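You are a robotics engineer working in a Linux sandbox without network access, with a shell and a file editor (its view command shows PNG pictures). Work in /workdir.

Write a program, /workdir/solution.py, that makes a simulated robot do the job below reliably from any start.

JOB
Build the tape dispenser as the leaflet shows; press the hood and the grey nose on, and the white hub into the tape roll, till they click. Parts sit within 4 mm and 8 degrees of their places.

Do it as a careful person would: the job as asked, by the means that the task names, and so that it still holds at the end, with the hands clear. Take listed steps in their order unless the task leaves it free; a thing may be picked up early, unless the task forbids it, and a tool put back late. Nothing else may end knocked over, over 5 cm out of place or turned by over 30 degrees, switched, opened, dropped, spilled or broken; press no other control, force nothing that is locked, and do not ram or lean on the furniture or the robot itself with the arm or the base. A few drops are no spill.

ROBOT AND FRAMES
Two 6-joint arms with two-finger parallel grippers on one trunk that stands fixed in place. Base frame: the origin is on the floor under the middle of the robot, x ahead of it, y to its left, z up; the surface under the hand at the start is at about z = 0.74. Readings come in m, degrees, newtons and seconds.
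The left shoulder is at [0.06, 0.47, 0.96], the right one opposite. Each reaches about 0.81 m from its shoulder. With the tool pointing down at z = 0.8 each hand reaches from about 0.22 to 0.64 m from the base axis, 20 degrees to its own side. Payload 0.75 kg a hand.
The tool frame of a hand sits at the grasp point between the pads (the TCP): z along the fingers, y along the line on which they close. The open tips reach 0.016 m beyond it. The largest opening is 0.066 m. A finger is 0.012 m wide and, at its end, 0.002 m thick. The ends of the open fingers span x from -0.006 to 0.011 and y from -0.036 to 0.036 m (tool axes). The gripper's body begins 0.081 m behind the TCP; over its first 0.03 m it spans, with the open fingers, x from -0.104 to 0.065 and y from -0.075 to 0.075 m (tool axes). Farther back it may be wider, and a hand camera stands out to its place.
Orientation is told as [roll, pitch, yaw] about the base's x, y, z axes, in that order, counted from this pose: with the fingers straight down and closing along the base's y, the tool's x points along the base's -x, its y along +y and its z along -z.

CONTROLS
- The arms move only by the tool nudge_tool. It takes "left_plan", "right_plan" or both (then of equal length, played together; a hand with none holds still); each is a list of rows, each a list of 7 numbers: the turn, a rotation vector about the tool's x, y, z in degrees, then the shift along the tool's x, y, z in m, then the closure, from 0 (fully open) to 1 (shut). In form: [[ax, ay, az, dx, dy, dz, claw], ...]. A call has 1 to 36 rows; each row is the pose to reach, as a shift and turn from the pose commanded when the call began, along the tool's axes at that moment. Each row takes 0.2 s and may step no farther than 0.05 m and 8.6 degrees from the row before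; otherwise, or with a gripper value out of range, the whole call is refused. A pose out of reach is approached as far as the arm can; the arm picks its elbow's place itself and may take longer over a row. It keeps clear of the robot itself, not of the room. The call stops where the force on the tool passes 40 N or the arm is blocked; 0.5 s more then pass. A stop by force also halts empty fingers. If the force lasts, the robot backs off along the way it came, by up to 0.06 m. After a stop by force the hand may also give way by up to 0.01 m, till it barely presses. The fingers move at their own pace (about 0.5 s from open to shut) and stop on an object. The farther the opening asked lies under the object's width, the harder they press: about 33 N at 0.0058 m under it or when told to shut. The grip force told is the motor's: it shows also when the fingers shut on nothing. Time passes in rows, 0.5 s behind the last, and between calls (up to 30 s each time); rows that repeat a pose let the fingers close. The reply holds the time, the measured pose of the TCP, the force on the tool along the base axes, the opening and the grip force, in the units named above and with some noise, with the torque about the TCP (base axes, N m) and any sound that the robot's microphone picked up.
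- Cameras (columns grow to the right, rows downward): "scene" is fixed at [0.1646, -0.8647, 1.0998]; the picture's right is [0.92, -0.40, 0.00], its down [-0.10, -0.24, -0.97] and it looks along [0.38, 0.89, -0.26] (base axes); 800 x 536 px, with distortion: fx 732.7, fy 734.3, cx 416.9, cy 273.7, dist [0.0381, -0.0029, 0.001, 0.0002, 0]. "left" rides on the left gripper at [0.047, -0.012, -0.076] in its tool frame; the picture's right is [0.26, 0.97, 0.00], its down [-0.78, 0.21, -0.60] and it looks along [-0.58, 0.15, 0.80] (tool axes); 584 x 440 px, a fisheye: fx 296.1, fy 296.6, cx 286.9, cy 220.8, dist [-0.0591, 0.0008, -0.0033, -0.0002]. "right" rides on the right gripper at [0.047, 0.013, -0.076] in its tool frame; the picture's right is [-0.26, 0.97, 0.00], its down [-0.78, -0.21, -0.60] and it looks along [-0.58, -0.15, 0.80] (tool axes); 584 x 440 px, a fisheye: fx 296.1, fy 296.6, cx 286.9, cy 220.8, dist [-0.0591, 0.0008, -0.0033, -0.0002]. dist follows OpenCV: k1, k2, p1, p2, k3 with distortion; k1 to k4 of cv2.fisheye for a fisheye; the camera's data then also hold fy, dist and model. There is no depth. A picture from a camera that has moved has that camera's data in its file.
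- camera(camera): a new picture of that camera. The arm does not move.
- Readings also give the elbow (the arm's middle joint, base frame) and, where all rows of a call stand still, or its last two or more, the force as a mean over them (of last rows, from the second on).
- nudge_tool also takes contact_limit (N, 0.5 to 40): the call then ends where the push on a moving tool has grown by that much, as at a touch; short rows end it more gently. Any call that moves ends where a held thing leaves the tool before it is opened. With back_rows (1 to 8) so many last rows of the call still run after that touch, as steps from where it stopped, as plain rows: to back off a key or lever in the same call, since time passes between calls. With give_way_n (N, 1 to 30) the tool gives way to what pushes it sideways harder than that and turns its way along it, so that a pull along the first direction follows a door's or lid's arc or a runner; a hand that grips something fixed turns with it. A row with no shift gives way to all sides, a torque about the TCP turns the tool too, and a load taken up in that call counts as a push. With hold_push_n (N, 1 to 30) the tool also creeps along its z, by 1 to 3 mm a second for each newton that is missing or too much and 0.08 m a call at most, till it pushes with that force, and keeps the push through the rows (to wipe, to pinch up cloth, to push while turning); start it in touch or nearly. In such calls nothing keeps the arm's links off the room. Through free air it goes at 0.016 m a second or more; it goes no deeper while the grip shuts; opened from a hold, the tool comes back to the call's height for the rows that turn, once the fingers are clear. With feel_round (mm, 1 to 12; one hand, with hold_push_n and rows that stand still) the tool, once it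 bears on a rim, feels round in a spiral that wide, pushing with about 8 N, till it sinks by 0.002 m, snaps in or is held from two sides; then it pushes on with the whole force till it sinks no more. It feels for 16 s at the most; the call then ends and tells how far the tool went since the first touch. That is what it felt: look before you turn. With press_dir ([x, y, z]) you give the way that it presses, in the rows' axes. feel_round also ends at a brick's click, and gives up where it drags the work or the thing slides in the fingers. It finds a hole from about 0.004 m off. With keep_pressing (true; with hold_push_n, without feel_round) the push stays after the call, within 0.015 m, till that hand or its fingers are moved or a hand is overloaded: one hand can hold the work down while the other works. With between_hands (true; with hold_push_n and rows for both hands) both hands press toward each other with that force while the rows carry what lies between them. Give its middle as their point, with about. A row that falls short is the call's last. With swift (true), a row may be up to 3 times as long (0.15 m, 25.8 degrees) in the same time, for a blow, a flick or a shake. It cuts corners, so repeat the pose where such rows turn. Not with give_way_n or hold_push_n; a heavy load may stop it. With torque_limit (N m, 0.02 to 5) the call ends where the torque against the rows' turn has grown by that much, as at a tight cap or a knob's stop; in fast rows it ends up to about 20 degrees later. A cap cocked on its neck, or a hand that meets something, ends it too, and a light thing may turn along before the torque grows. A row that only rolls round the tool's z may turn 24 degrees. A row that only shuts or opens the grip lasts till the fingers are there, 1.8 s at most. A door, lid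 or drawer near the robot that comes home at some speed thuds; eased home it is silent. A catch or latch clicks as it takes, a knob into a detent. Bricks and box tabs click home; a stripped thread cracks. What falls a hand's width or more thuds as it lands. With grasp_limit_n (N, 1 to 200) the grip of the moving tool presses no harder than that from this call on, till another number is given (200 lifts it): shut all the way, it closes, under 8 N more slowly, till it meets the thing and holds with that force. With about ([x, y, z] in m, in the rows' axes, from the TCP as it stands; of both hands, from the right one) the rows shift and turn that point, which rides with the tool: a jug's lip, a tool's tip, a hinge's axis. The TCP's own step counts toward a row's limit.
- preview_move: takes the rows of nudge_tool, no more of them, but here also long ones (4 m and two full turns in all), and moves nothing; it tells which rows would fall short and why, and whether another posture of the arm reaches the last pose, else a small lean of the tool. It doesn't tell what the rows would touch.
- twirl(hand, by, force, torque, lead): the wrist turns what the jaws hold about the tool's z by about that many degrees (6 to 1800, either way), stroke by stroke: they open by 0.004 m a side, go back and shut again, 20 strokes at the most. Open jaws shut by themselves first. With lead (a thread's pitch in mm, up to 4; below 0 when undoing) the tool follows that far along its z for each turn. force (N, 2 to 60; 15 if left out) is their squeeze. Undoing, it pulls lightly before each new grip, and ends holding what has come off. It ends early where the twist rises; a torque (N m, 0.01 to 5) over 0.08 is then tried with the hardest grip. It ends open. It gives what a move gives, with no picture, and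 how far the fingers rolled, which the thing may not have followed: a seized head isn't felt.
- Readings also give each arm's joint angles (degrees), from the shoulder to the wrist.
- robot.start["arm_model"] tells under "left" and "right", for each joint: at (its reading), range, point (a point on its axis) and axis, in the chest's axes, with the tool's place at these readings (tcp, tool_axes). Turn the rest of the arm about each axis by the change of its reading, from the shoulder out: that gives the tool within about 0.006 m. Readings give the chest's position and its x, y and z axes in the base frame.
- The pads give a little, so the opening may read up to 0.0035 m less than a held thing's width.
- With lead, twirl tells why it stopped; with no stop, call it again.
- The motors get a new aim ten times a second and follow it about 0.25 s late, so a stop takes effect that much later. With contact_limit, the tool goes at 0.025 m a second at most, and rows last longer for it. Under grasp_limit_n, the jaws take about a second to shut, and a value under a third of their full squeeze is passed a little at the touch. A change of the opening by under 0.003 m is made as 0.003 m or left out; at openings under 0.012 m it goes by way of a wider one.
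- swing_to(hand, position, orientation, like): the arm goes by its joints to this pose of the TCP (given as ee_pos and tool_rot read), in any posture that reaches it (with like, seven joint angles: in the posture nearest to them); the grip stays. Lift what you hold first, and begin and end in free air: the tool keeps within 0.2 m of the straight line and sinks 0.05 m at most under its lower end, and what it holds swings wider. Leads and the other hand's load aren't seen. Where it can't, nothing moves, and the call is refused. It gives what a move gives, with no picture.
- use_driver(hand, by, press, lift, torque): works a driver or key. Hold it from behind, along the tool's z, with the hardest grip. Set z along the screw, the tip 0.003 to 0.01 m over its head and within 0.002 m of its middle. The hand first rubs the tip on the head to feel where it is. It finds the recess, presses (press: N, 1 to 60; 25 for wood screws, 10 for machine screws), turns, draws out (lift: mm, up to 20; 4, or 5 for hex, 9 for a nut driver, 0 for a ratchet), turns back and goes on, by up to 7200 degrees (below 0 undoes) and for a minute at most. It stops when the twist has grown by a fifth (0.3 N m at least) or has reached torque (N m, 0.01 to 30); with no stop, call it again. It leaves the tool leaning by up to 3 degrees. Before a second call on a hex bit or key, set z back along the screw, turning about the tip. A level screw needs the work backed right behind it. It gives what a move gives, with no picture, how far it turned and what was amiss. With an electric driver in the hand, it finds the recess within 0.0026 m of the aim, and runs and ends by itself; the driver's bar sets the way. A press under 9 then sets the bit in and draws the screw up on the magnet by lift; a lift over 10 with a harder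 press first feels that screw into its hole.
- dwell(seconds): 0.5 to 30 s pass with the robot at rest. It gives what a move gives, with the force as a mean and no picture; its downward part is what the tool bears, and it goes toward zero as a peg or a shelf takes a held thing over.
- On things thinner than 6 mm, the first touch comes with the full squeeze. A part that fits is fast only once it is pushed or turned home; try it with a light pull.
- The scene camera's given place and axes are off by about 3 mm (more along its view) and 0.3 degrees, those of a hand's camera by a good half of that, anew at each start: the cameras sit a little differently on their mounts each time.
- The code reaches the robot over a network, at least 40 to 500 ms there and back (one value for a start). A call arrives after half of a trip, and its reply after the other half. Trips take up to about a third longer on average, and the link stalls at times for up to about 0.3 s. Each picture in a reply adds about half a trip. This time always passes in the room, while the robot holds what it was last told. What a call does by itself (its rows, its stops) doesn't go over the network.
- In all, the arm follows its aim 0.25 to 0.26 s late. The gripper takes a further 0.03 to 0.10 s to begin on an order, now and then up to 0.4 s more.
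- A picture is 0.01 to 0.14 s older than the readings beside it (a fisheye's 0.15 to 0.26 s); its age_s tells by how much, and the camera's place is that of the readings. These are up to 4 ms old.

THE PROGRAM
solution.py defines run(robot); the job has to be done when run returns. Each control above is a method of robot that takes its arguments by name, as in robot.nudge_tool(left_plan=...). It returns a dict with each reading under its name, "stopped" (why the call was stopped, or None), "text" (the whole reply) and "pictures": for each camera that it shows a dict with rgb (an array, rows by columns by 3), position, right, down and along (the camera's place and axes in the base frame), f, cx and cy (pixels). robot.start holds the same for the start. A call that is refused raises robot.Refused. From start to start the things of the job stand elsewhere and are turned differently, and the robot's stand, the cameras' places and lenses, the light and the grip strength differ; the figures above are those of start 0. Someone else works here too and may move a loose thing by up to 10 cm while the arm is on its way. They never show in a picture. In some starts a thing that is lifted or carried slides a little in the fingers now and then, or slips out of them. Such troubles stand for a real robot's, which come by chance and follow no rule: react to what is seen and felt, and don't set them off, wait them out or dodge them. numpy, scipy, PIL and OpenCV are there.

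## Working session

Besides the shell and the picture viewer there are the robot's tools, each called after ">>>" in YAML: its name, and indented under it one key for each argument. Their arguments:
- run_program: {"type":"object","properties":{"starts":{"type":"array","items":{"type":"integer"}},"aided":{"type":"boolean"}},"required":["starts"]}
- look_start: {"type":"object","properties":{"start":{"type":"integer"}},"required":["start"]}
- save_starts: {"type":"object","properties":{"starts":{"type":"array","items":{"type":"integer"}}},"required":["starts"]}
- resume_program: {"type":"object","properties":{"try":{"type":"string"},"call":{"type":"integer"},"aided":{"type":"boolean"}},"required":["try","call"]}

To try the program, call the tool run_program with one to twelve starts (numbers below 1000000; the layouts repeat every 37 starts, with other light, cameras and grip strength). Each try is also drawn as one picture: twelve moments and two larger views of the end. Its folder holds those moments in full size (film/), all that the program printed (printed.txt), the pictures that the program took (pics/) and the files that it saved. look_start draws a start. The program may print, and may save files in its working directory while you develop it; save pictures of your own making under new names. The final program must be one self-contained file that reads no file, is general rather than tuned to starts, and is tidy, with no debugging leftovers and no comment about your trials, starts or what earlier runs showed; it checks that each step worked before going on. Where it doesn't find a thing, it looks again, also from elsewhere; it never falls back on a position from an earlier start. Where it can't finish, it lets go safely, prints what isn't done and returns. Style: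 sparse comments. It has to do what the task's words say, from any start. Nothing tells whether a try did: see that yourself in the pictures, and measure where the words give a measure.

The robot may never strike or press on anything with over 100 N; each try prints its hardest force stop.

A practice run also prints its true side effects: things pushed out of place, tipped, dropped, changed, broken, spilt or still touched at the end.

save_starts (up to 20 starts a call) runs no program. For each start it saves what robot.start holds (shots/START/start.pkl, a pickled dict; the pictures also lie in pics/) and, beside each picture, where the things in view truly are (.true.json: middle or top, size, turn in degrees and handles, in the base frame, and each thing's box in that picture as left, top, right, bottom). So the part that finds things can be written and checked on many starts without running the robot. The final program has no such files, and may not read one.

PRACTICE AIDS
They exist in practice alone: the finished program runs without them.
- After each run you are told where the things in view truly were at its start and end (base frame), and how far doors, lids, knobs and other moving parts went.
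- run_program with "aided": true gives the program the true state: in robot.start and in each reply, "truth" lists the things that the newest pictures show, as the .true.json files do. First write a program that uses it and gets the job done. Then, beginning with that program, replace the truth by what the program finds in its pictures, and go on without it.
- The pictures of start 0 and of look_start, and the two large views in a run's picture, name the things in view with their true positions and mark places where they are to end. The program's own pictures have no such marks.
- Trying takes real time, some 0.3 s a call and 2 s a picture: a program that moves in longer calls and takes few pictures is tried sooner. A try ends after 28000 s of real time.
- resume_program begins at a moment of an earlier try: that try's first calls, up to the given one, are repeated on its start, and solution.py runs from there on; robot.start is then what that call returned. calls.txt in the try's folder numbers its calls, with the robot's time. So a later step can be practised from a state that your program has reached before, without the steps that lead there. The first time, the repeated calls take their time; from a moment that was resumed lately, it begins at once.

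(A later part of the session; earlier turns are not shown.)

```bash
cd /workdir && cat src/h_plan.py src/i_find.py
```

```text
# ---------------------------------------------------------------- planning

SAFE = 0.02
HARDEST = 16
PARKED = {"left": pose((0.27, 0.47, 1.02), DOWN), "right": pose((0.27, -0.47, 1.02), DOWN)}


def arm_room(arm, q, things, cloud):
    """The room around the forearm and the points that ride with the tool."""
    tool = arm.tool_at(q)
    places = apply(arm.to_work, arm.chain.links(q)[1])
    bones = np.vstack([np.linspace(places[2], places[3], 9), np.linspace(places[3], tool[:3, 3], 7)[:2]])
    return min(nearest(apply(tool, cloud), things, SAFE), nearest(bones, things, SAFE + 0.04) - 0.04)


class Planner:
    def __init__(self, bench):
        self.bench, self.rng = bench, np.random.default_rng(0)

    def obstacles(self, arm, *without):
        return self.bench.things(*without) + self.bench.clutter(arm)

    def cloud(self, arm):
        load = [apply(arm.held.grip, arm.held.shape.edges[::6, :3])] if arm.held else []
        return np.vstack([BODY_POINTS, finger_points(arm.gap)[::3], *load])

    def path(self, arm, goal):
        """Joint angles to pass on the way to others: straight if that is clear, else over the top."""
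        things, cloud, start = self.obstacles(arm), self.cloud(arm), arm.q
        ends = [(arm.tool_at(q)[:3, 3], arm_room(arm, q, things, cloud)) for q in (start, goal)]
        tried = []
        for lift, fold in ((0, 0), (2, 0), (4, 0), (6.5, 0), (9, 0), (12, 0), (16, 0), (14, 0.6), (24, 0.3), (30, 0.7), (45, 0.7)):
            raised = np.array([0, -lift * (1 + fold), lift * fold * 1.2, 0, 0, 0]) * DEG
            points = [start + raised, goal + raised, goal] if lift else [goal]
            worst = 0.0
            for a, b in zip([start, *points], points):
                for q in np.linspace(a, b, 2 + int(np.abs((b - a) * [1, 1, 0.8, 0.4, 0.4, 0.25]).sum() / (2.5 * DEG)))[1:]:
                    here = arm.tool_at(q)[:3, 3]
                    need = min(SAFE, *(room - MM + 0.25 * np.linalg.norm(here - end) for end, room in ends))
                    worst = min(worst, arm_room(arm, q, things, cloud) - need + 1e-6)
                    if worst < -0.015:
                        break
            if worst == 0:
                return points
            tried.append((worst, -lift, points))
        worst, _, points = max(tried, key=lambda t: t[:2])
        if worst < -0.012:
            raise Trouble(f"there is no clear way for the {arm.side} arm")
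        return points

    def travel(self, arm, T, speed=0.18, gap=None):
        goal = arm.solve(T)
        if not arm.chain.slack(goal) > DEG:
            raise Trouble(f"the {arm.side} arm can't reach that far")
        arm.anchor()
        for q in self.path(arm, goal):
            arm.follow([q], speed, gap=gap)

    def park(self, arm):
        place = arm.to_work @ PARKED[arm.side]
        if np.linalg.norm(arm.tool[:3, 3] - place[:3, 3]) > 0.06:
            self.travel(arm, place, 0.22)

    def make_room(self, arm):
        for other in self.bench.arms:
            if other is not arm:
                self.park(other)

    def is_clear(self, arm):
        return arm_room(arm, arm.q, self.obstacles(arm), self.cloud(arm)) > 0.6 * SAFE

    def opening(self, part, grasp, tool, margins):
        """How far the fingers can be open at a part: by one of so many mm more than its width."""
        def merit(margin):
            return nearest(apply(tool, finger_points(grasp.opening(margin))), self.bench.things(part), 3 * MM) + 0.3 * margin * MM

        return grasp.opening(max(margins, key=merit))

    def route(self, part, goals):
        """Legs of: arm, grasp, how the part is left, and where."""
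        for ease, askew in ((1, False),) if part.grip is not None else ((0, False), (1, False), (0, True), (1, True)):
            route = Route(self.bench, part, goals, ease, askew)
            if route.legs:
                trace(part.name, 'route %.1f' % route.cost, ease, [(a.side, round(g.width * 1e3), g.turn is not None, h, round(np.degrees(np.arccos(-(T @ g.tool)[2, 2])))) for a, g, h, T in route.legs])  # DEV
                return route.legs
        raise NoRoute(f"the {part.name} is out of reach")

    def aside(self, arm):
        """A free place on the board at which the arm can put its part down as it is."""
        part = arm.held
        spots, rooms = self.bench.free_spots(part)
        spots, turned = spots[rooms > min(0.012, rooms.max() - MM)], (arm.tool @ part.grip)[:3, :3]
        places = np.array([part.kind.lying(R @ turned, *spot[:2], 0) for spot in spots for R in spins(Z, 30)])
        costs = arm.strain(places @ inv(part.grip), 1)
        if not np.isfinite(costs.min()):
            raise Trouble(f"there is no place for the {part.name}")
        return places[costs.argmin()]

    def poke(self, part):
        """An arm and a pose of its tool, with the shut fingers on the middle of the part's top."""
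        top = apply(part.pose, Z * (1 - cast(Z, -Z[None], [(part.shape, HERE)])[0][0]))
        leans = [(0, UPRIGHT)] + [(a, rot(R @ X * a * DEG)) for a in (10, 20, 30, 40, 50) for R in spins(Z, 30)]
        tilts, turns = (np.array(v) for v in zip(*((a, lean @ R @ DOWN) for a, lean in leans for R in spins(Z, 30))))
        tips = np.array([(-0.8, 0, 16.2), (4.2, 0, 16.3), (9.2, 0, 16.2)]) * MM
        tools = np.array([pose(top - R @ tips[(tips @ R[2]).argmin()], R) for R in turns])
        costs = np.array([arm.strain(tools) + (tilts / 25) ** 2 for arm in self.bench.arms])
        for a, k in zip(*np.unravel_index(np.argsort(costs, axis=None)[:150], costs.shape)):
            arm, tool, things = self.bench.arms[a], shifted(tools[k], Z * 4 * MM), self.bench.things() + self.bench.furniture
            if costs[a, k] < HARDEST and nearest(apply(tool, finger_points(0)), things, SAFE) > 3 * MM:
                if arm_room(arm, arm.solve(tool), things, BODY_POINTS) > 0.7 * SAFE:
                    return arm, tools[k]
        raise Trouble(f"no hand can press on the {part.name}")

    def first_clear(self, arm, tools, costs):
        things, cloud = self.obstacles(arm), self.cloud(arm)
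        for k in np.argsort(costs)[:60]:
            if np.isfinite(costs[k]) and arm_room(arm, arm.solve(tools[k]), things, cloud) > 0.9 * SAFE:
                return k
        return None

    def viewpoint(self, arm, target, distance, direction):
        """A clear pose of the tool from which its camera sees the target about along a direction, or None."""
        leans = [(0, 0)] + [(a, b) for a in (12, 24, 36, 48) for b in range(0, 360, 45)]
        direction, first = unit(direction), unit(np.cross(direction, Y + 0.01 * X))
        sights = [rot(rot(direction * bearing * DEG) @ first * lean * DEG) @ direction for lean, bearing in leans]
        tools = np.vstack([camera_poses(target - along * distance, along) for along in sights]) @ inv(arm.mount)
        costs = np.repeat([(lean / 25) ** 2 for lean, _ in leans], len(tools) // len(leans)) + arm.strain(tools)
        k = self.first_clear(arm, tools, costs + 0.3 * np.nan_to_num(np.abs(arm.solve(tools) - arm.q).sum(1)))
        return None if k is None else tools[k]

    def lookout(self, arm, places, wanted):
        """The clear pose of the tool that shows most of the wanted places on the table, and how much."""
        lens, offset = arm.lens, self.rng.uniform(-35, 35, 3) * (1, 1, 0)
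        eyes = (np.array([(x, y, 250) for x in (-190, -120, -50, 20) for y in range(-360, 330, 70)]) + offset) * MM
        cameras = np.vstack([camera_poses(eye, unit(unit((eye - arm.shoulder) * (1, 1, 0)) * 0.3 - Z)) for eye in eyes])
        strain = arm.strain(cameras @ inv(arm.mount))
        cameras, strain = cameras[strain < 2], strain[strain < 2]
        lens.pose, lens.hiding = HERE, fingers(FULL_GAP, inv(arm.mount))
        grid = np.mgrid[:lens.size[1]:4, :lens.size[0]:4][::-1].transpose(1, 2, 0).astype(float)
        free = np.zeros(grid.shape[:2], np.float32)
        free[lens.covers(grid)] = lens.meets(grid[lens.covers(grid)], [])[2] == ANY
        seen_from = (places - cameras[:, None, :3, 3]) @ cameras[:, :3, :3]
        uv = lens.project(seen_from)
        shown = lens.sample(uv / 4, cv2.erode(free, np.ones((7, 7)))) * lens.covers(uv, 20) * lens.sharpness(np.linalg.norm(seen_from, axis=2))
        gains = shown @ wanted
        k = self.first_clear(arm, cameras @ inv(arm.mount), -gains / (1 + 0.1 * strain))
        return (None, 0.0) if k is None else (cameras[k] @ inv(arm.mount), gains[k])


def camera_poses(eye, along):
    """Poses of a hand's camera, all round its line of sight, which passes a little above the finger tips."""
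    right = unit(np.cross(along, Y + 0.01 * X))
    camera = pose(eye, np.array([right, np.cross(along, right), along]).T)
    return np.array([camera @ pose(R=R @ rot(X * -8 * DEG)) for R in spins(Z, 20)])


def way_out(tool):
    """The direction in which open fingers come to a part and leave it: between back and up."""
    up = Z - tool[:3, 1] * tool[2, 1]
    return unit(up - tool[:3, 2])


class Route:
    """The cheapest chain of holds that brings a part to one of its goals: at once, by setting it down, or by a hand-over.
    With an ease of 1 it makes do with less room."""

    def __init__(self, bench, part, goals, ease=0, askew=False):
        self.bench, self.part, self.ease, arms = bench, part, ease, bench.arms
        self.checked, self.things = {}, bench.things(part) + bench.furniture
        self.cost, self.legs = np.inf, []
        holder = next((arm for arm in arms if arm.held is part), None)
        self.set_grasps(part.kind.grasps + ([part.grasp.moved_to(inv(part.grip))] if holder else self.turned_grasps() if askew else []))
        own = np.array([grasp.cost for _, grasp in self.holds])
        special = np.tile(np.arange(len(self.grasps)) >= len(part.kind.grasps), len(arms))
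        if holder:
            first = np.where(special & [arm is holder for arm, _ in self.holds], 0.0, np.inf)
        else:
            first = self.verified(np.array([part.pose]), 2.5 * MM)[0] + own
            first += [4 * sum(arm is a and np.abs(grasp.tool - g.tool).max() < 0.3 for a, g in part.failed) for arm, grasp in self.holds]
        if np.isfinite(first.min()):
            square = np.array([grasp.turn is None for _, grasp in self.holds])
            last = self.verified(np.array(goals), 0.8 * MM, square) + self.drawbacks(np.array(goals))
            if np.isfinite(last.min()):
                self.search(first, last, goals, np.where(special, np.inf, own))

    def set_grasps(self, grasps):
        self.grasps, self.tools = grasps, np.array([grasp.tool for grasp in grasps])
        self.holds = [(arm, grasp) for arm in self.bench.arms for grasp in grasps]

    def turned_grasps(self):
        """Grasps that meet a part askew, for one that can't be reached squarely."""
        place, shape = self.part.pose, self.part.shape
        self.set_grasps([g.askew(place[2, :3], a * DEG, shape) for g in self.part.kind.grasps for a in (-33, -24, -16, -8, 8, 16, 24, 33)
                         if abs(place[2, :3] @ g.tool[:3, 1]) < 0.45 and place[2, :3] @ g.tool[:3, 2] < -0.3])
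        able = (self.strains(np.array([place]))[0].reshape(len(self.bench.arms), -1) < HARDEST).any(0)
        return [g for g, ok in zip(self.grasps, able) if ok and shape.distance(apply(g.tool, finger_points(g.opening(8))), 2 * MM).min() > MM]

    def drawbacks(self, goals):
        """A camera that looks straight down tells best how the part stands over its seat, and a short way is the safest."""
        sight = (goals[:, None, 2, :3] * (self.tools[:, :3, :3] @ unit([-47, 0, 86]))).sum(-1)
        ways = [np.abs(arm.solve(goals[:, None] @ self.tools) - arm.solve(self.part.pose @ self.tools)).sum(-1) for arm in self.bench.arms]
        return np.hstack([1.5 * (1 + sight) + 0.15 * np.nan_to_num(way) for way in ways])

    def strains(self, places, rise=0.035):
        """The cost of each hold with the part at each place."""
        tools = places[:, None] @ self.tools
        raised = tools.copy()
        raised[..., 2, 3] += rise
        tips = tools[..., 2, 3] + tools[..., 2, :3] @ TIP - np.abs(tools[..., 2, 1]) * np.array([g.opening(8) for g in self.grasps]) / 2
        under = np.where(tips < np.array([apply(T, self.part.shape.points)[:, 2].min() for T in places])[:, None] - 8 * MM, np.inf, 0)
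        return np.hstack([np.maximum(arm.strain(tools, self.ease), arm.strain(raised, self.ease)) + (under if rise else 0) for arm in self.bench.arms])

    def tightness(self, place, h, least):
        """The cost of having little room for a hold; infinite with less than the least."""
        arm, grasp = self.holds[h]
        tool = place @ grasp.tool
        key = (arm.side, least, round(grasp.width, 4), (np.rint(tool[:3] * (300, 300, 300, 2000)) + 0.0).tobytes())
        if key not in self.checked:
            cloud = np.vstack([finger_points(grasp.opening(9 if least > MM else 3)), finger_points(grasp.width)[::2]])
            rooms, least, body = [np.inf, np.inf], least - self.ease * MM, (6 - 2.5 * self.ease) * MM
            for back in (0, 0.015, 0.04):
                T = shifted(tool, way_out(tool) * back)
                q = arm.solve(T)
                rooms[0] = min(rooms[0], nearest(apply(T, cloud), self.things, 8 * MM))
                rooms[1] = min(rooms[1], arm_room(arm, q, self.things, BODY_POINTS) if rooms[0] > least and np.isfinite(q[1]) else 0)
                if rooms[1] < body:
                    break
            self.checked[key] = np.inf if rooms[1] < body else 2 * (1 - (rooms[0] - least) / (8 * MM - least)) ** 3 + (2 - 2 * rooms[1] / SAFE) ** 2
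        return self.checked[key]

    def verified(self, places, least, allowed=True):
        costs = np.where(allowed, self.strains(places), np.inf)
        for s, h in np.argwhere(costs < HARDEST):
            costs[s, h] += self.tightness(places[s], h, least)
        return np.where(costs < HARDEST, costs, np.inf)

    def set_down_places(self):
        kind, chosen = self.part.kind, []
        spots, rooms = self.bench.free_spots(self.part)
        reaches = [np.linalg.norm(spots - arm.shoulder, axis=1) for arm in self.bench.arms]
        for reach in (*reaches, np.maximum(*reaches)):
            merit = np.where(rooms > 0.012, 5 * rooms - np.abs(reach - 0.5) - 0.2 * np.linalg.norm(spots - self.part.pose[:3, 3], axis=1), -np.inf)
            chosen += peaks(merit, spots, 0.07, 2)
        return [kind.lying(about_z(a * DEG) @ R @ same, *spots[k, :2], 0) for k in set(chosen) for R, period in kind.stands
                for same in kind.same for a in range(0, period, 15)]

    def hand_over_places(self):
        rng = np.random.default_rng(0)
        middles = apply(self.bench.arms[0].to_work, rng.uniform((0.33, -0.1, 0.87), (0.47, 0.1, 0.96), (700, 3)))
        return [pose(p, R) for p, R in zip(middles, Rotation.from_quat(rng.normal(size=(700, 4))).as_matrix())]

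    def hands_agree(self, h1, h2):
        g1, g2 = self.holds[h1][1], self.holds[h2][1]
        cloud = apply(inv(g1.tool) @ g2.tool, np.vstack([BODY_POINTS, finger_points(g2.opening())]))
        return nearest(cloud, fingers(g1.opening(8)), 0.01) > 0.008 and nearest(cloud, [(HAND, HERE)], 0.03) > 0.025

    def search(self, first, last, goals, own):
        closing = last.min(0)
        if (first + closing).min() < 5:
            h = (first + closing).argmin()
            self.cost, self.legs = (first + closing)[h], [(*self.holds[h], "seat", goals[last[:, h].argmin()])]
            return
        places = {"board": self.set_down_places(), "air": self.hand_over_places() if self.part.kind.radius > 0.04 else []}
        costs = {how: self.strains(np.array(P), 0.035 * (how == "board")) for how, P in places.items() if P}
        side = np.array([arm.side for arm, _ in self.holds])
        tips, along = (np.tile(v, (len(self.bench.arms), 1)) for v in (self.tools[:, :3, :3] @ TIP + self.tools[:, :3, 3], self.tools[:, :3, 2]))
        pair = None if "air" not in costs else np.where((side[:, None] != side) & (along @ along.T < 0.3) & (np.linalg.norm(tips[:, None] - tips, axis=2) > 0.025), 1 + along @ along.T, np.inf)
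        paid = set()
        for _ in range(300):
            levels, links = [first], []
            for _ in range(2):
                level, link = self.transfers(levels[-1], costs, pair, closing)
                levels, links = levels + [level + own], links + [link]
            n, h = np.unravel_index((levels + closing).argmin(), (3, len(first)))
            total, legs, sound = levels[n][h] + closing[h], [(*self.holds[h], "seat", goals[last[:, h].argmin()])], True
            if not np.isfinite(total):
                return
            for link in links[:n][::-1]:
                how, s, before = link[h]
                for k in (before, h):
                    if (how, s, k) not in paid:
                        paid.add((how, s, k))
                        extra = self.tightness(places[how][s], k, 2.5 * MM)
                        costs[how][s, k] += extra
                        sound &= extra < 1
                if how == "air" and not self.hands_agree(before, h):
                    pair[before, h], sound = np.inf, False
                h, legs = before, [(*self.holds[before], how, places[how][s])] + legs
            if sound:
                self.cost, self.legs = total, legs
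                return

    @staticmethod
    def transfers(level, costs, pair, closing):
        """The cost of getting to each hold by one more change of grip, and how."""
        best, link = np.full(len(level), np.inf), {}
        for how, C in costs.items():
            if how == "board":
                givers = (level + C).argmin(1)
                options = [(givers, (level + C).min(1)[:, None] + C + 3)]
            else:
                promising = {*np.argsort(level)[:6], *np.argsort(level + (pair + closing).min(1))[:8]}
                options = [(np.full(len(C), h), level[h] + C[:, h, None] + C + pair[h] + 4) for h in promising if np.isfinite(level[h])]
            for givers, table in options:
                stations, values = table.argmin(0), table.min(0)
                for h in np.flatnonzero(values < best):
                    best[h], link[h] = values[h], (how, stations[h], givers[stations[h]])
        return best, link


# ---------------------------------------------------------------- looking for things

CONVINCING = 0.85
CLEAR_LEAD = 0.15


class Failure(Exception):
    """The job can't go on."""


class Finder:
    def __init__(self, bench, planner):
        self.robot, self.bench, self.planner, self.views = bench.robot, bench, planner, []

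    def get_bearings(self):
        """Finds the board and the leaflet, and how each arm and its camera truly stand."""
        robot, bench = self.robot, self.bench
        scene = View(robot.start["pictures"]["scene"])
        origin = bench.find_board(scene)
        arms = [Arm(robot, side, HERE if origin is None else origin) for side in PARKED]
        hidden = origin is None
        if hidden:
            for arm in arms:
                arm.swing(arm.chain.solve(PARKED[arm.side]))
            scene = View(robot.camera(camera="scene")["pictures"]["scene"])
            origin = bench.find_board(scene)
        if origin is None:
            raise Failure("the work board is not in sight")
        bench.arms, bench.scene, self.views = arms, scene, [scene]
        bench.furniture = [(PLATFORM, inv(origin)), (NEIGHBOURS, HERE)]
        for arm in arms:
            arm.to_work = inv(origin)
        for arm in arms:
            view = arm.picture() if hidden else arm.place_view(View(robot.start["pictures"][arm.side]))
            bench.align_camera(arm, [view])
            view.pose = arm.tool @ arm.mount
            self.views += [view] * bench.locate(arm, view)
        scene.others = bench.clutter()
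        bench.find_leaflet(self.views)
        for arm in arms:
            arm.swing(arm.chain.solve(PARKED[arm.side]))

    def look_from(self, arm, tool):
        self.planner.make_room(arm)
        self.planner.travel(arm, tool, gap=FULL_GAP)
        view = self.bench.look(arm)
        return [view] * view.located

    def look_round(self, place, distance, across=None, turn=0.0):
        """Pictures of a place from two sides."""
        arm = min(self.bench.arms, key=lambda a: np.linalg.norm(a.shoulder - place))
        self.planner.make_room(arm)
        outward, views = unit((place - arm.shoulder) * (1, 1, 0)), []
        across = about_z(turn) @ (np.cross(Z, outward) if across is None else across)
        for sign in SIGNS:
            tool = self.planner.viewpoint(arm, place, distance, sign * 0.7 * across + 0.2 * outward - Z)
            views += [] if tool is None else self.look_from(arm, tool)
        return views

    def survey(self, near=None):
        """Takes picture after picture, each from where most of the table is yet unseen. Yields how much that was."""
        bench, last = self.bench, None
        P = bench.floor_grid(20)[0]
        wanted = 0.25 + 0.75 * (BOARD.distance(P, 0.1) < 0.07)
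        if near is not None:
            wanted += 10 * np.exp(-((P - near)[:, :2] ** 2).sum(1) / 0.1 ** 2)
        wanted *= np.all([shape.distance(apply(inv(T), P)) > 0 for shape, T in bench.furniture], axis=0) / wanted.sum()
        views = list(self.views)
        for _ in range(14):
            for view in views:
                wanted *= 0.3 ** bench.sight(view, P)
            options = [(*self.planner.lookout(arm, P, wanted), arm) for arm in bench.arms]
            tool, gain, last = max(options, key=lambda option: option[1] * (1.5 if option[2] is last else 1))
            if tool is None:
                return
            views = self.look_from(last, tool)
            self.views += views
            trace('survey', last.side, round(gain, 3), round(wanted.sum(), 3), len(views))  # DEV
            yield gain

    def candidates(self, part):
        fits = [self.bench.identify(part, place, self.views) for place in self.bench.suspects(part, self.views, 3)]
        trace(part.name, 'candidates', [(round(f.score, 2), round(f.quality, 2), (apply(f.pose, part.kind.middle) * 1e3).round()) for f in fits if f])  # DEV
        return sorted((f for f in fits if f and f.score > 0.65 * CONVINCING), key=lambda f: -f.score)

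    def take_stock(self, parts):
        bench = self.bench
        for gain in self.survey():
            if gain < 0.035:
                break
        for arm in bench.arms:
            bench.align_camera(arm, [view for view in self.views if view.arm is arm])
        if bench.leaflet is None:
            bench.find_leaflet(self.views)
        for part in parts:
            part.pose = next((fit.pose for fit in self.candidates(part)), None)

    def inspect(self, part, guesses=(), turn=0.0):
        """Looks at the place of a part from near by. Tells whether it is there."""
        bench, place = self.bench, part.middle
        lengthwise = part.pose[:3, 2] if part is bench.nose and abs(part.pose[2, 2]) < 0.7 else None
        views = self.look_round(place, 0.125 + part.kind.radius, lengthwise, turn)
        fit = bench.identify(part, place, views, [part.pose, *guesses])
        trace(' inspect', part.name, len(views), fit and (round(fit.score, 2), round(fit.lead, 2), round(fit.quality, 2), fit.count, fmt(difference(fit.pose, part.pose, place))))  # DEV
        if fit and fit.score > 0.65 * CONVINCING and fit.lead < CLEAR_LEAD:
            views += self.look_round(place, 0.125 + part.kind.radius, lengthwise, turn + 90 * DEG)
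            fit = bench.identify(part, place, views, [fit.pose, part.pose, *guesses])
            trace(' again', part.name, len(views), fit and (round(fit.score, 2), round(fit.lead, 2), round(fit.quality, 2), fit.count, fmt(difference(fit.pose, part.pose, place))))  # DEV
        expected = fit and any(np.linalg.norm(apply(fit.pose, part.kind.middle) - apply(T, part.kind.middle)) < 3 * MM for T in (part.pose, *guesses))
        part.sure = fit is not None and (fit.score > CONVINCING or fit.quality > (0.36 if expected else 0.55))
        part.pose = fit.pose if part.sure else None
        self.views += views
        return part.sure

    def find(self, part, guesses=()):
        """Looks for a part where it was last, then farther and farther round."""
        near, self.views, tried = None if part.pose is None else part.middle, [], []
        if near is not None and self.inspect(part, guesses):
            return
        self.views.append(self.bench.look_on())
        for _ in self.survey(near):
            for fit in self.candidates(part)[:2]:
                before = sum(np.linalg.norm(place - fit.pose[:3, 3]) < part.kind.radius for place in tried)
                if before < (3 if fit.score > CONVINCING else 1):
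                    part.pose = fit.pose
                    tried.append(fit.pose[:3, 3])
                    if self.inspect(part, guesses, before * 60 * DEG):
                        return
        raise Failure(f"the {part.name} is not to be found")
```

```bash
cd /workdir && cat src/e_arm.py src/b_models.py
```

```text
# ---------------------------------------------------------------- moving an arm

FULL_GAP = 0.066
SQUEEZE = 4.2 * MM
LONGEST_SPAN = 0.598
# How far each joint trails its aim (degrees) when it last went down or up in angle,
# by: 1, the elbow's reach, the wrist's reach, the lever of the tool about the joint. A load adds its sag per N m.
LAG = np.array([[(-0.17, 0, 0, 0), (-1.25, -3.76, -0.79, -0.33), (-0.13, 3.85, -3.85, 1.08), (-0.2, 0, 0, -2.6), (-0.22, 0, 0, -1.1), (-0.28, 0, 0, 0)],
                [(0.17, 0, 0, 0), (0.19, -2.09, 1.45, -1.39), (0.69, 1.33, -1.33, -0.74), (0.2, 0, 0, -2.6), (0.36, 0, 0, -1.1), (0.28, 0, 0, 0)]]) * DEG
SAG = np.array([(0, -0.5, -0.1, -2, -1.7, 0), (0, -0.2, -0.1, -1.6, -1.2, 0)]) * DEG
STIFFNESS = np.array([45, 265, 227, 50, 37, 10])
FRICTION = np.array([(0.5, 5.6, 4.4, 0, 0.3, 0), (-0.5, -2.6, -3.2, 0, -0.3, 0)])
JOINTS = np.arange(6)
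GOING_ALONG = np.array([0, 0.35, 0.55, 0, 0, 0]) * DEG
GENTLE_PACE = np.array([2.5, 0.7, 1.3, 6, 6, 6]) * DEG
WOBBLE = np.array([0.1, 0.12, 0.15, 0.25, 0.25, 0.3]) * DEG


class Trouble(Exception):
    """A step went wrong in a way that a new attempt may mend."""


class NoRoute(Trouble):
    """No hand can bring a part to its place."""


class Misfit(Trouble):
    """A part does not go into its seat."""


class Arm:
    """One arm. Its pictures teach it how far its joints truly stand from their readings."""

    def __init__(self, robot, side, origin):
        start = robot.start
        self.robot, self.side, self.to_work = robot, side, inv(origin)
        self.chain = Chain(start["arm_model"][side], start["chest position"])
        self.q = self.chain.solve(read_pose(start, side))
        self.way, self.bias, self.claw, self.pace = np.ones(6, int), np.zeros((2, 6)), 0.0, 1.0
        # The error: lasting and passing offsets of the joints, and a shift of the whole arm.
        self.error = np.zeros(15)
        self.doubt = np.diag(np.r_[np.array([1, 1.2, 1.5, 3, 2.5, 3.5]) * DEG, WOBBLE, np.full(3, 6 * MM)] ** 2)
        self.take_readings(start)
        self.aim, self.adrift = self.q.copy(), False
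        self.lens = View(start["pictures"][side])
        self.told_mount = self.mount = inv(read_pose(start, side)) @ self.lens.told
        self.held, self.balance, self.heard = None, WOOD_TINT, ""

    def take_readings(self, reply):
        q = self.chain.solve(read_pose(reply, self.side))
        rough = np.array(reply[self.side + "_joint angles"])[[0, 1, 3, 4, 5, 6]] * self.chain.signs * DEG
        q = q if np.abs(q - rough).max() < 2 * DEG else rough
        keep = np.exp(-np.abs(q - self.q).sum() / (80 * DEG) - 0.01)
        fade = np.r_[np.ones(6), np.full(6, keep), np.ones(3)]
        self.error *= fade
        self.doubt = self.doubt * np.outer(fade, fade) + np.diag(np.r_[np.zeros(6), (1 - keep ** 2) * WOBBLE ** 2, np.full(3, 0.15 * MM) ** 2])
        self.q, self.gap, self.squeeze = q, reply[self.side + "_finger_gap"], reply[self.side + "_finger_force"]
        self.force = self.to_work[:3, :3] @ reply.get(self.side + "_mean force", reply[self.side + "_contact_force"])

    def tool_at(self, q):
        """Where the tool truly is, in the work frame, at these readings."""
        return self.to_work @ shifted(self.chain.tool(q + self.error[:6] + self.error[6:12]), self.error[12:])

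    @property
    def tool(self):
        return self.tool_at(self.q)

    @property
    def shoulder(self):
        return apply(self.to_work, self.chain.shoulder)

    @property
    def clicked(self):
        return "snap" in self.heard or "click" in self.heard

    @property
    def has_lost(self):
        return self.gap < self.held.grasp.least - SQUEEZE or self.squeeze < 5

    def solve(self, T):
        return self.chain.solve(pose(-self.error[12:]) @ inv(self.to_work) @ T) - self.error[:6] - self.error[6:12]

    def strain(self, T, ease=0):
        """How awkward one pose of the tool or each of many is; infinite where it can't be had."""
        q = self.solve(T)
        span = (self.chain.upper + self.chain.fore) * np.cos((q[..., 2] - self.chain.crook) / 2)
        slack, tilt = self.chain.slack(q), np.arccos(np.clip(-T[..., 2, 2], -1, 1))
        excess = np.stack([(span - 0.53) / 0.04, (0.33 - span) / 0.05, (40 * DEG - q[..., 4]) / (15 * DEG),
                           (20 * DEG - slack) / (10 * DEG), (np.abs(q[..., 3]) - 80 * DEG) / (30 * DEG), tilt / (70 * DEG)])
        lowest = (T[..., 2, :3] @ HAND_CORNERS.T).min(-1) + T[..., 2, 3]
        able = (span < LONGEST_SPAN + 3 * MM * ease) & (span > 0.24) & (lowest > TABLE_LEVEL + 4 * MM)
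        able &= (q[..., 4] > (17 - 4 * ease) * DEG) & (slack > (6 - 3 * ease) * DEG)
        return np.where(able, (np.maximum(excess, 0) ** 2).sum(0), np.inf)

    def sensitivity(self):
        J = self.chain.jacobian(self.q + self.error[:6])
        return np.kron(np.eye(2), self.to_work[:3, :3]) @ np.c_[J, J, np.eye(6, 3)]

    def tool_doubt(self):
        H = self.sensitivity()
        return H @ self.doubt @ H.T

    def learn(self, tool, cov):
        """Takes in a measured pose of the tool."""
        before, doubt = self.error, self.doubt
        for _ in range(3):
            H = self.sensitivity()
            gain = doubt @ H.T @ np.linalg.inv(H @ doubt @ H.T + cov)
            self.error = before + gain @ (difference(tool, self.tool, self.tool[:3, 3]) + H @ (self.error - before))
        self.doubt = doubt - gain @ H @ doubt

    def lag(self, q, way):
        tool, places, axes = self.chain.links(q)
        elbow, wrist = np.hypot(*(places[2:4] - places[0]).T[:2])
        levers = (np.cross(tool[:3, 3] - places, -Z) * axes).sum(1)
        model, sag = LAG[way, JOINTS], SAG[way, JOINTS] * (self.held.kind.load if self.held else 0)
        elbow *= np.sign((places[2] - places[0]) @ about_z(q[0])[:, 0])
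        return model[:, :3] @ [1, elbow, wrist] + (model[:, 3] + sag) * levers + self.bias[way, JOINTS]

    def mid_lag(self):
        """The lag at which friction holds the joints without strain."""
        return (self.lag(self.q, self.way) + self.lag(self.q, 1 - self.way)) / 2

    def send(self, aims, gap=None, **options):
        """Plays joint aims as rows. Tells whether all of them ran."""
        self.claw = self.claw if gap is None else float(np.clip(1 - gap / FULL_GAP, 0, 1))
        rows, last = [], self.aim
        for aim in aims:
            step = difference(self.chain.tool(aim), self.chain.tool(last), self.chain.tool(last)[:3, 3])
            parts = int(max(np.linalg.norm(step[:3]) / 0.047, np.linalg.norm(step[3:]) / (8.2 * DEG))) + 1
            rows += [last + (aim - last) * (k + 1) / parts for k in range(parts)]
            last = aim
        while rows:
            back = inv(self.chain.tool(self.aim))
            steps = list(itertools.takewhile(lambda T: np.trace(T[:3, :3]) > -0.7, (back @ self.chain.tool(aim) for aim in rows[:36])))
            plan = [[*(rotvec(T) / DEG).tolist(), *T[:3, 3].tolist(), self.claw] for T in steps]
            reply = self.robot.nudge_tool(**{self.side + "_plan": plan}, **options)
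            self.aim, rows = rows[len(plan) - 1], rows[len(plan):]
            self.take_readings(reply)
            self.heard += str(reply.get("heard", ""))
            if reply["stopped"] or any("out of reach" in key for key in reply):
                self.aim, self.adrift = self.q.copy(), True
                return False
        return True

    def lowering_joint(self, a, b):
        """Of shoulder and elbow the one that lowers the hand, if they pull so against each other that their friction would read as a blow."""
        way, still = (b > a).astype(int), np.abs(b - a)[1:3] < 0.1 * DEG
        way[1:3] = np.where(still, 1 - way[2:0:-1], way[1:3])
        lifted = self.held.kind.load if self.held and way[2] else 0
        seeming = np.linalg.norm(np.linalg.lstsq(self.chain.jacobian(b)[:3].T, FRICTION[way, JOINTS], rcond=None)[0]) * (1 + 0.15 * lifted)
        return None if seeming < 29 or way[1] == way[2] or still.all() else 1 if way[1] else 2

    def in_turns(self, points):
        """Where need be, shoulder and elbow take turns: first the one that lifts, then the other. The idle one goes a little along."""
        for lowering, group in itertools.groupby(zip([self.q, *points], points), lambda step: self.lowering_joint(*step)):
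            starts, ends = zip(*group)
            if not lowering:
                yield from ends
                continue
            a, b = starts[0], ends[-1]
            brisk = np.linalg.norm(self.chain.jacobian(b)[:3] @ (b - a)) > 0.007 * len(ends)
            stairs = np.linspace(a, b, 2 + int(abs(b[2] - a[2]) / ((8 if brisk else 2) * DEG)))
            for c, d in zip(stairs, stairs[1:]):
                top, end = self.chain.tool(np.where(JOINTS == lowering, c, d) - GOING_ALONG), self.chain.tool(d)
                top = self.chain.solve(pose(top[:3, 3] + (end - top)[:3, 2] * self.chain.hand, end[:3, :3]))
                for start, stop in ((c - GOING_ALONG / 2, top), (top + GOING_ALONG / 2, d)):
                    ramp = np.linspace(0, np.pi, 3 + int((np.abs(stop - start) / GENTLE_PACE).max() / self.pace))
                    yield from start + (stop - start) * (1 - np.cos(ramp))[:, None] / 2

    def aims_along(self, points):
        """Aims that take the joints through the points in spite of their friction, and each joint's last run."""
        aims, aim, anchor, run = [], self.aim, self.q.copy(), np.zeros(6)
        for q in self.in_turns(points):
            onward = (q > anchor) == self.way
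            moving = (np.abs(q - anchor) > 0.06 * DEG) | (onward & (run > 0))
            run = np.where(moving, run * onward + np.abs(q - anchor), run)
            self.way = np.where(moving, q > anchor, self.way).astype(int)
            aim, anchor = np.where(moving, q + self.lag(q, self.way), aim), np.where(moving, q, anchor)
            aims.append(aim)
        return aims, run

    def rows_through(self, points, speed):
        """Points a row apart along a line of joint angles, slowing down at its end."""
        points = np.array(points)
        poses = [self.chain.tool(q) for q in points]
        steps = np.array([difference(b, a, a[:3, 3]) for a, b in zip(poses, poses[1:])])
        turned = np.maximum(np.linalg.norm(steps[:, 3:], axis=1), np.abs(np.diff(points, axis=0)).max(1))
        along = np.r_[0, np.cumsum(np.maximum(np.linalg.norm(steps[:, :3], axis=1), 0.27 * turned) + 1e-9)]
        pace = np.ones(max(1, int(np.ceil(along[-1] / (0.2 * speed)))) + 2 * (speed > 0.05))
        if speed > 0.05:
            pace[0], pace[-2:] = 0.6, (0.6, 0.25)
        marks = np.cumsum(pace) / pace.sum() * along[-1]
        return list(np.array([np.interp(marks, along, points[:, j]) for j in JOINTS]).T)

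    def play(self, rows, free=True, gap=None):
        """Moves through joint angles a row apart. In free air it learns from what it falls short."""
        aims, run = self.aims_along(rows)
        if not self.send(aims, gap):
            self.pace = max(0.35, 0.6 * self.pace)
            raise Trouble(f"the {self.side} arm was stopped on its way")
        self.pace = min(1.0, 1.1 * self.pace)
        self.last_miss = difference(self.tool, self.tool_at(rows[-1]), self.tool[:3, 3])  # DEV
        MOVES.append(dict(side=self.side, goal=rows[-1], q=self.q, aim=self.aim, way=self.way, run=run, free=free, adrift=self.adrift, held=self.held and self.held.name, speed=0.025 if len(rows) > 1 and np.abs(rows[-1] - rows[-2]).max() > 0.8 * np.abs(rows[-2] - rows[-3 % len(rows)]).max() else 0.1, bias=self.bias.copy()))  # DEV
        if free:
            miss = np.clip(rows[-1] - self.q, -1.5 * DEG, 1.5 * DEG) * (run > 0.25 * DEG)
            self.bias[self.way, JOINTS] += 0.55 * miss
            self.bias[1 - self.way, JOINTS] += 0.15 * miss

    def follow(self, points, speed=0.18, free=True, gap=None):
        self.play(self.rows_through([self.q, *points], speed * self.pace), free, gap)

    def line(self, start, end):
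        """Joint angles along a straight line of the tool."""
        step = difference(end, start, start[:3, 3])
        count = int(max(np.linalg.norm(step[:3]) / 0.012, np.linalg.norm(step[3:]) / (5 * DEG))) + 1
        points = self.solve(np.array([blend(start, end, k / count) for k in range(count + 1)]))
        if not (self.chain.slack(points).min() > DEG and np.abs(np.diff(points, axis=0)).max() < 40 * DEG):
            raise Trouble(f"the {self.side} arm can't reach that far")
        return list(points[1:])

    def glide(self, T, speed=0.04, free=True):
        self.follow(self.line(self.tool, T), speed, free)

    def approach(self, T, out, distance=0.016):
        """Comes slowly to a pose, each joint from its own side, so that friction acts alike every time."""
        goal, near, far = (self.solve(shifted(T, out * d)) for d in (0, 0.4 * distance, distance))
        if not self.chain.slack(np.array([goal, far])).min() > DEG:
            raise Trouble(f"the {self.side} arm can't reach that far")
        side = np.where(far - goal > 1.2 * WOBBLE, 1, -1)
        far, near = (goal + side * np.maximum(np.abs(q - goal), least * WOBBLE) for q, least in ((far, 3.5), (near, 0.8)))
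        self.play(self.rows_through([self.q, far], 0.04) + [far] + self.rows_through([far, near, goal], 0.025))

    def press(self, limit):
        """Presses straight down, harder and harder, till something clicks. Each joint takes its share, so that nothing is pushed aside."""
        rest, force = np.where(JOINTS == 2, self.q + self.mid_lag(), self.aim), 0.0
        bend = self.chain.jacobian(self.q)[2] / -STIFFNESS
        while not self.clicked and self.force[2] < limit and force < 2.5 * limit:
            force += 3.5
            ran = self.send([rest + bend * force] * 2)
            trace('  press', force, self.force, (self.tool[:3, 3] * 1e3), self.heard)  # DEV
            if not ran:
                return
        self.send([(self.aim + rest) / 2, rest])

    def feel_round(self, force, width):
        down = -self.tool[2, :3]
        if self.send([self.aim] * 3, hold_push_n=force, press_dir=down.tolist(), feel_round=width):
            self.aim, self.adrift = self.q + self.lag(self.q, self.way), True

    def swing(self, q):
        """Goes through free air by the robot's own joint move, which also makes the aim known again."""
        T = self.chain.tool(q)
        angles = Rotation.from_matrix(T[:3, :3] @ DOWN).as_euler("xyz", degrees=True)
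        like = np.insert(q * self.chain.signs / DEG, 2, 0)
        reply = self.robot.swing_to(hand=self.side, position=T[:3, 3].tolist(), orientation=angles.tolist(), like=like.tolist())
        self.way, self.q = np.where(np.abs(q - self.aim) > DEG, q > self.q, self.way).astype(int), q
        self.take_readings(reply)
        self.aim, self.adrift = q, bool(reply["stopped"])

    def anchor(self):
        """Makes the aim known again after a stop."""
        if self.adrift:
            with contextlib.suppress(self.robot.Refused):
                self.swing(self.q + self.mid_lag())

    def set_gap(self, gap, **options):
        self.send([self.aim] * 3, gap, **options)

    def picture(self):
        view = View(self.robot.camera(camera=self.side)["pictures"][self.side])
        return self.place_view(view)

    def place_view(self, view):
        """Gives a picture of the hand's camera its place in the work frame."""
        q = self.chain.solve(view.told @ inv(self.told_mount))
        self.q = q if np.abs(q - self.q).max() < 5 * DEG else self.q
        view.pose, view.balance, view.arm = self.tool @ self.mount, self.balance, self
        view.hiding = fingers(self.gap, inv(self.mount))
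        if self.held:
            view.hiding.append((self.held.shape, inv(self.mount) @ self.held.grip))
        return view


# ---------------------------------------------------------------- the things, in mm
# The work frame has its origin on the board under the middle of the dispenser's base.

ANY, HIDDEN, BLUE, WOOD, BROWN, TABLE, WHITE, TAPE, YELLOW, IRON, GREY, BLACK = range(12)
# Lowest and highest tint of each paint, counted from the board's wood.
TINTS = np.array([[(-9, -9, -9), (9, 9, 9)], [(-9, -9, -9), (9, 9, 9)],
                  [(-2, 0.5, -0.45), (0.3, 3, -0.08)], [(-1, -0.12, -0.05), (0.7, 0.2, 0.04)],
                  [(-1.8, -0.4, -0.1), (0.1, 0.2, 0.04)], [(-0.9, 0.25, -0.08), (0.7, 0.55, 0.03)],
                  [(-0.7, 0.1, -0.08), (0.9, 0.55, 0.03)], [(-0.9, -0.25, -0.03), (0.7, 0.4, 0.15)],
                  [(-1, -1.2, 0.12), (0.6, -0.2, 0.5)], [(-1.9, 0.05, -0.2), (-0.25, 0.85, 0.02)],
                  [(-1.9, 0.12, -0.1), (0.4, 0.6, 0.03)], [(-2.6, 0.05, -0.12), (-0.3, 0.6, 0.06)]])
TINT_DOUBT = np.array([0.35, 0.15, 0.08])
WOOD_TINT = np.array([5.0, -0.5, 0.06])
HERE = np.eye(4)
SIDEWAYS = pose(R=np.array([Y, Z, X]).T)
SIGNS = (1, -1)


def at(x, y, z, R=None):
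    return pose(np.array([x, y, z]) * MM, R)


def box(xs, ys, zs, paint=HIDDEN):
    return Hull(list(itertools.product(xs, ys, zs)), paint)


TABLE_LEVEL = -9 * MM
TABLE_TOP = Shape(box((-250, 900), (-1500, 1500), (-60, -9), TABLE))
BOARD = Shape(block(280, 640, -9, 0, WOOD, -40, spacing=2))
HOLDERS = Shape(
    *[block(7.6, 13.9, 0, 5.8, BROWN, a * 38, b * 90.25) for a in SIGNS for b in SIGNS],
    *[block(21.5, 7.6, 0, 5.8, BROWN, a * 31.05, b * 101) for a in SIGNS for b in SIGNS],
    block(57.8, 104.6, 0, 6.7, BROWN, 30, -220, holes=[rectangle(42.7, 26.6, 30, y) for y in (-190, -250)]),
    block(57.8, 104.6, 0, 2, BROWN, 30, -220),
    block(84.8, 99.8, 0, 14, BROWN, 10, 220),
    block(16.5, 8.5, 0, 6.8, BROWN, -120, -150),
    Prism(circle(103.8, -115, 210), 0, 26.7, BROWN, holes=[circle(80, -115, 210)]),
    block(29, 29, 0, 21, BROWN, -115, 70),
    block(7.7, 25.6, 0, 3.7, BROWN, -120, -65),
    *[block(3.6, 4, 0, 13.7, BROWN, -120 + a * 17.5, -65 + b * 5.25) for a in SIGNS for b in SIGNS])
BASE = Shape(block(66, 192, 0, 6, BLUE),
             block(66, 192, 6, 22, BLUE, holes=[rectangle(7, 81.3, x, 42) for x in (-19, 19)]
                   + [rectangle(41.7, 25.6, 0, y) for y in (-38, -70)]))
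WEIGHT = Shape(block(40, 24, -18, 18, IRON, bevel=1))
FORK = [(16 + y, z) for y, z in mirrored([(8, 26), (8, 42), (5.1, 42), (3.1, 37.4), (3.1, 32)])]
HOOD = Shape(block(48, 64, 0, 22, BLUE, holes=[rectangle(42, 58)], bevel=(0, 0, 2)), block(48, 64, 22, 26, BLUE, bevel=(0, 2, 2)),
             block(18, 10, 26, 37.8, BLUE, 0, -18, bevel=(0, 1, 1)),
             *[Prism(FORK, x - 2, x + 2, BLUE, frame=SIDEWAYS) for x in (-17, 17)])
NOSE = Shape(block(24.8, 16.9, -12.5, 3.5, GREY, holes=[rectangle(19, 11.3)], bevel=(1.2, 0, 1.3)),
             block(24.8, 16.9, 3.5, 12.5, GREY, bevel=(0, 2, 2)))
ROLLER = Shape(Prism(circle(14, sides=20), -13, 13, YELLOW, frame=SIDEWAYS, bevel=(0.7, 0.7, 0)),
               Prism(circle(4.5, sides=16), -21, 21, GREY, frame=SIDEWAYS))
PLATE = Shape(Prism(mirrored([(40, -41), (40, -1), (16, 41), (7, 41), (3.75, 36), (3.75, 25)]), -3, 3, BLUE, frame=SIDEWAYS))
HUB = Shape(Prism(circle(81), 7, 9.6, WHITE), Prism(circle(76), -2, 7, WHITE), Prism(circle(72), -7, -2, WHITE),
            Prism(circle(13.7, sides=20), -14.5, 14.5, WHITE), Prism(circle(5.8, sides=16), -27, 27, WHITE))
ROLL = Shape(Prism(circle(94), -7, 7, TAPE, holes=[circle(76.2)]))
WHEEL = Shape(*HUB.solids, *ROLL.solids)
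LEANING = pose(R=rot(Y * 30 * DEG)) @ SIDEWAYS
LEAFLET = Shape(block(420, 300, 0, 3, WHITE, 0, 156, frame=LEANING, spacing=2),
                block(184, 63.5, -0.1, 0, BLUE, -101, 52, frame=LEANING, spacing=2))
LEAFLET_STAND = Shape(Hull([(x, y, z) for x, z in ((1, 0), (200, 0), (156, 267)) for y in (-210, 210)], HIDDEN))
NEIGHBOURS = Shape(*[box((30, 500), (sign * 430, sign * 900), (-9, 50)) for sign in SIGNS])
PLATFORM = Shape(box((-300, 180), (-620, 620), (600, 845)), *[box((-30, 130), (y - 70, y + 70), (845, 1000)) for y in (-470, 470)])


def finger(sign):
    tip = [(x, sign * y, z) for z, xs, ys in ((16.2, (-0.8, 9.2), (0, 1.3)), (-34, (-18.8, 18.8), (4.9, 24.7))) for x in xs for y in ys]
    profile = (-21, -33), (21, -33), (28, -39), (32, -46), (32, -53), (28, -60), (-27, -50), (-27, -58), (-21, -80), (21, -80)
    knuckle = [(x, sign * y, z) for x, z in profile for y in (4.1 - (z + 34) * 0.04, 28)]
    return Shape(Hull(tip, BLACK, with_edges=True), Hull(knuckle, HIDDEN))


FINGERS = [finger(sign) for sign in SIGNS]
HAND = Shape(box((-20, 20), (-62, 62), (-81, -62)), box((-20, 20), (-76, 76), (-107, -81)), box((-34, 34), (-76, 76), (-108, -100)),
             Hull([(x, y, z) for x, z in ((20, -79), (54, -69), (65, -80), (56, -93), (20, -91)) for y in (-24, 24)], HIDDEN),
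             box((-36, 22), (-32, 32), (-200, -107)),
             Hull([(x, y, z) for x, z in ((-36, -106), (-104, -93), (-119, -114), (-76, -138), (-36, -127)) for y in (-24, 24)], HIDDEN))
HAND_CORNERS = np.vstack([HAND.solids[k].points for k in (1, 3, 5)])


def fingers(gap, tool=HERE):
    return [(shape, tool @ pose(Y * sign * gap / 2)) for shape, sign in zip(FINGERS, SIGNS)]
```

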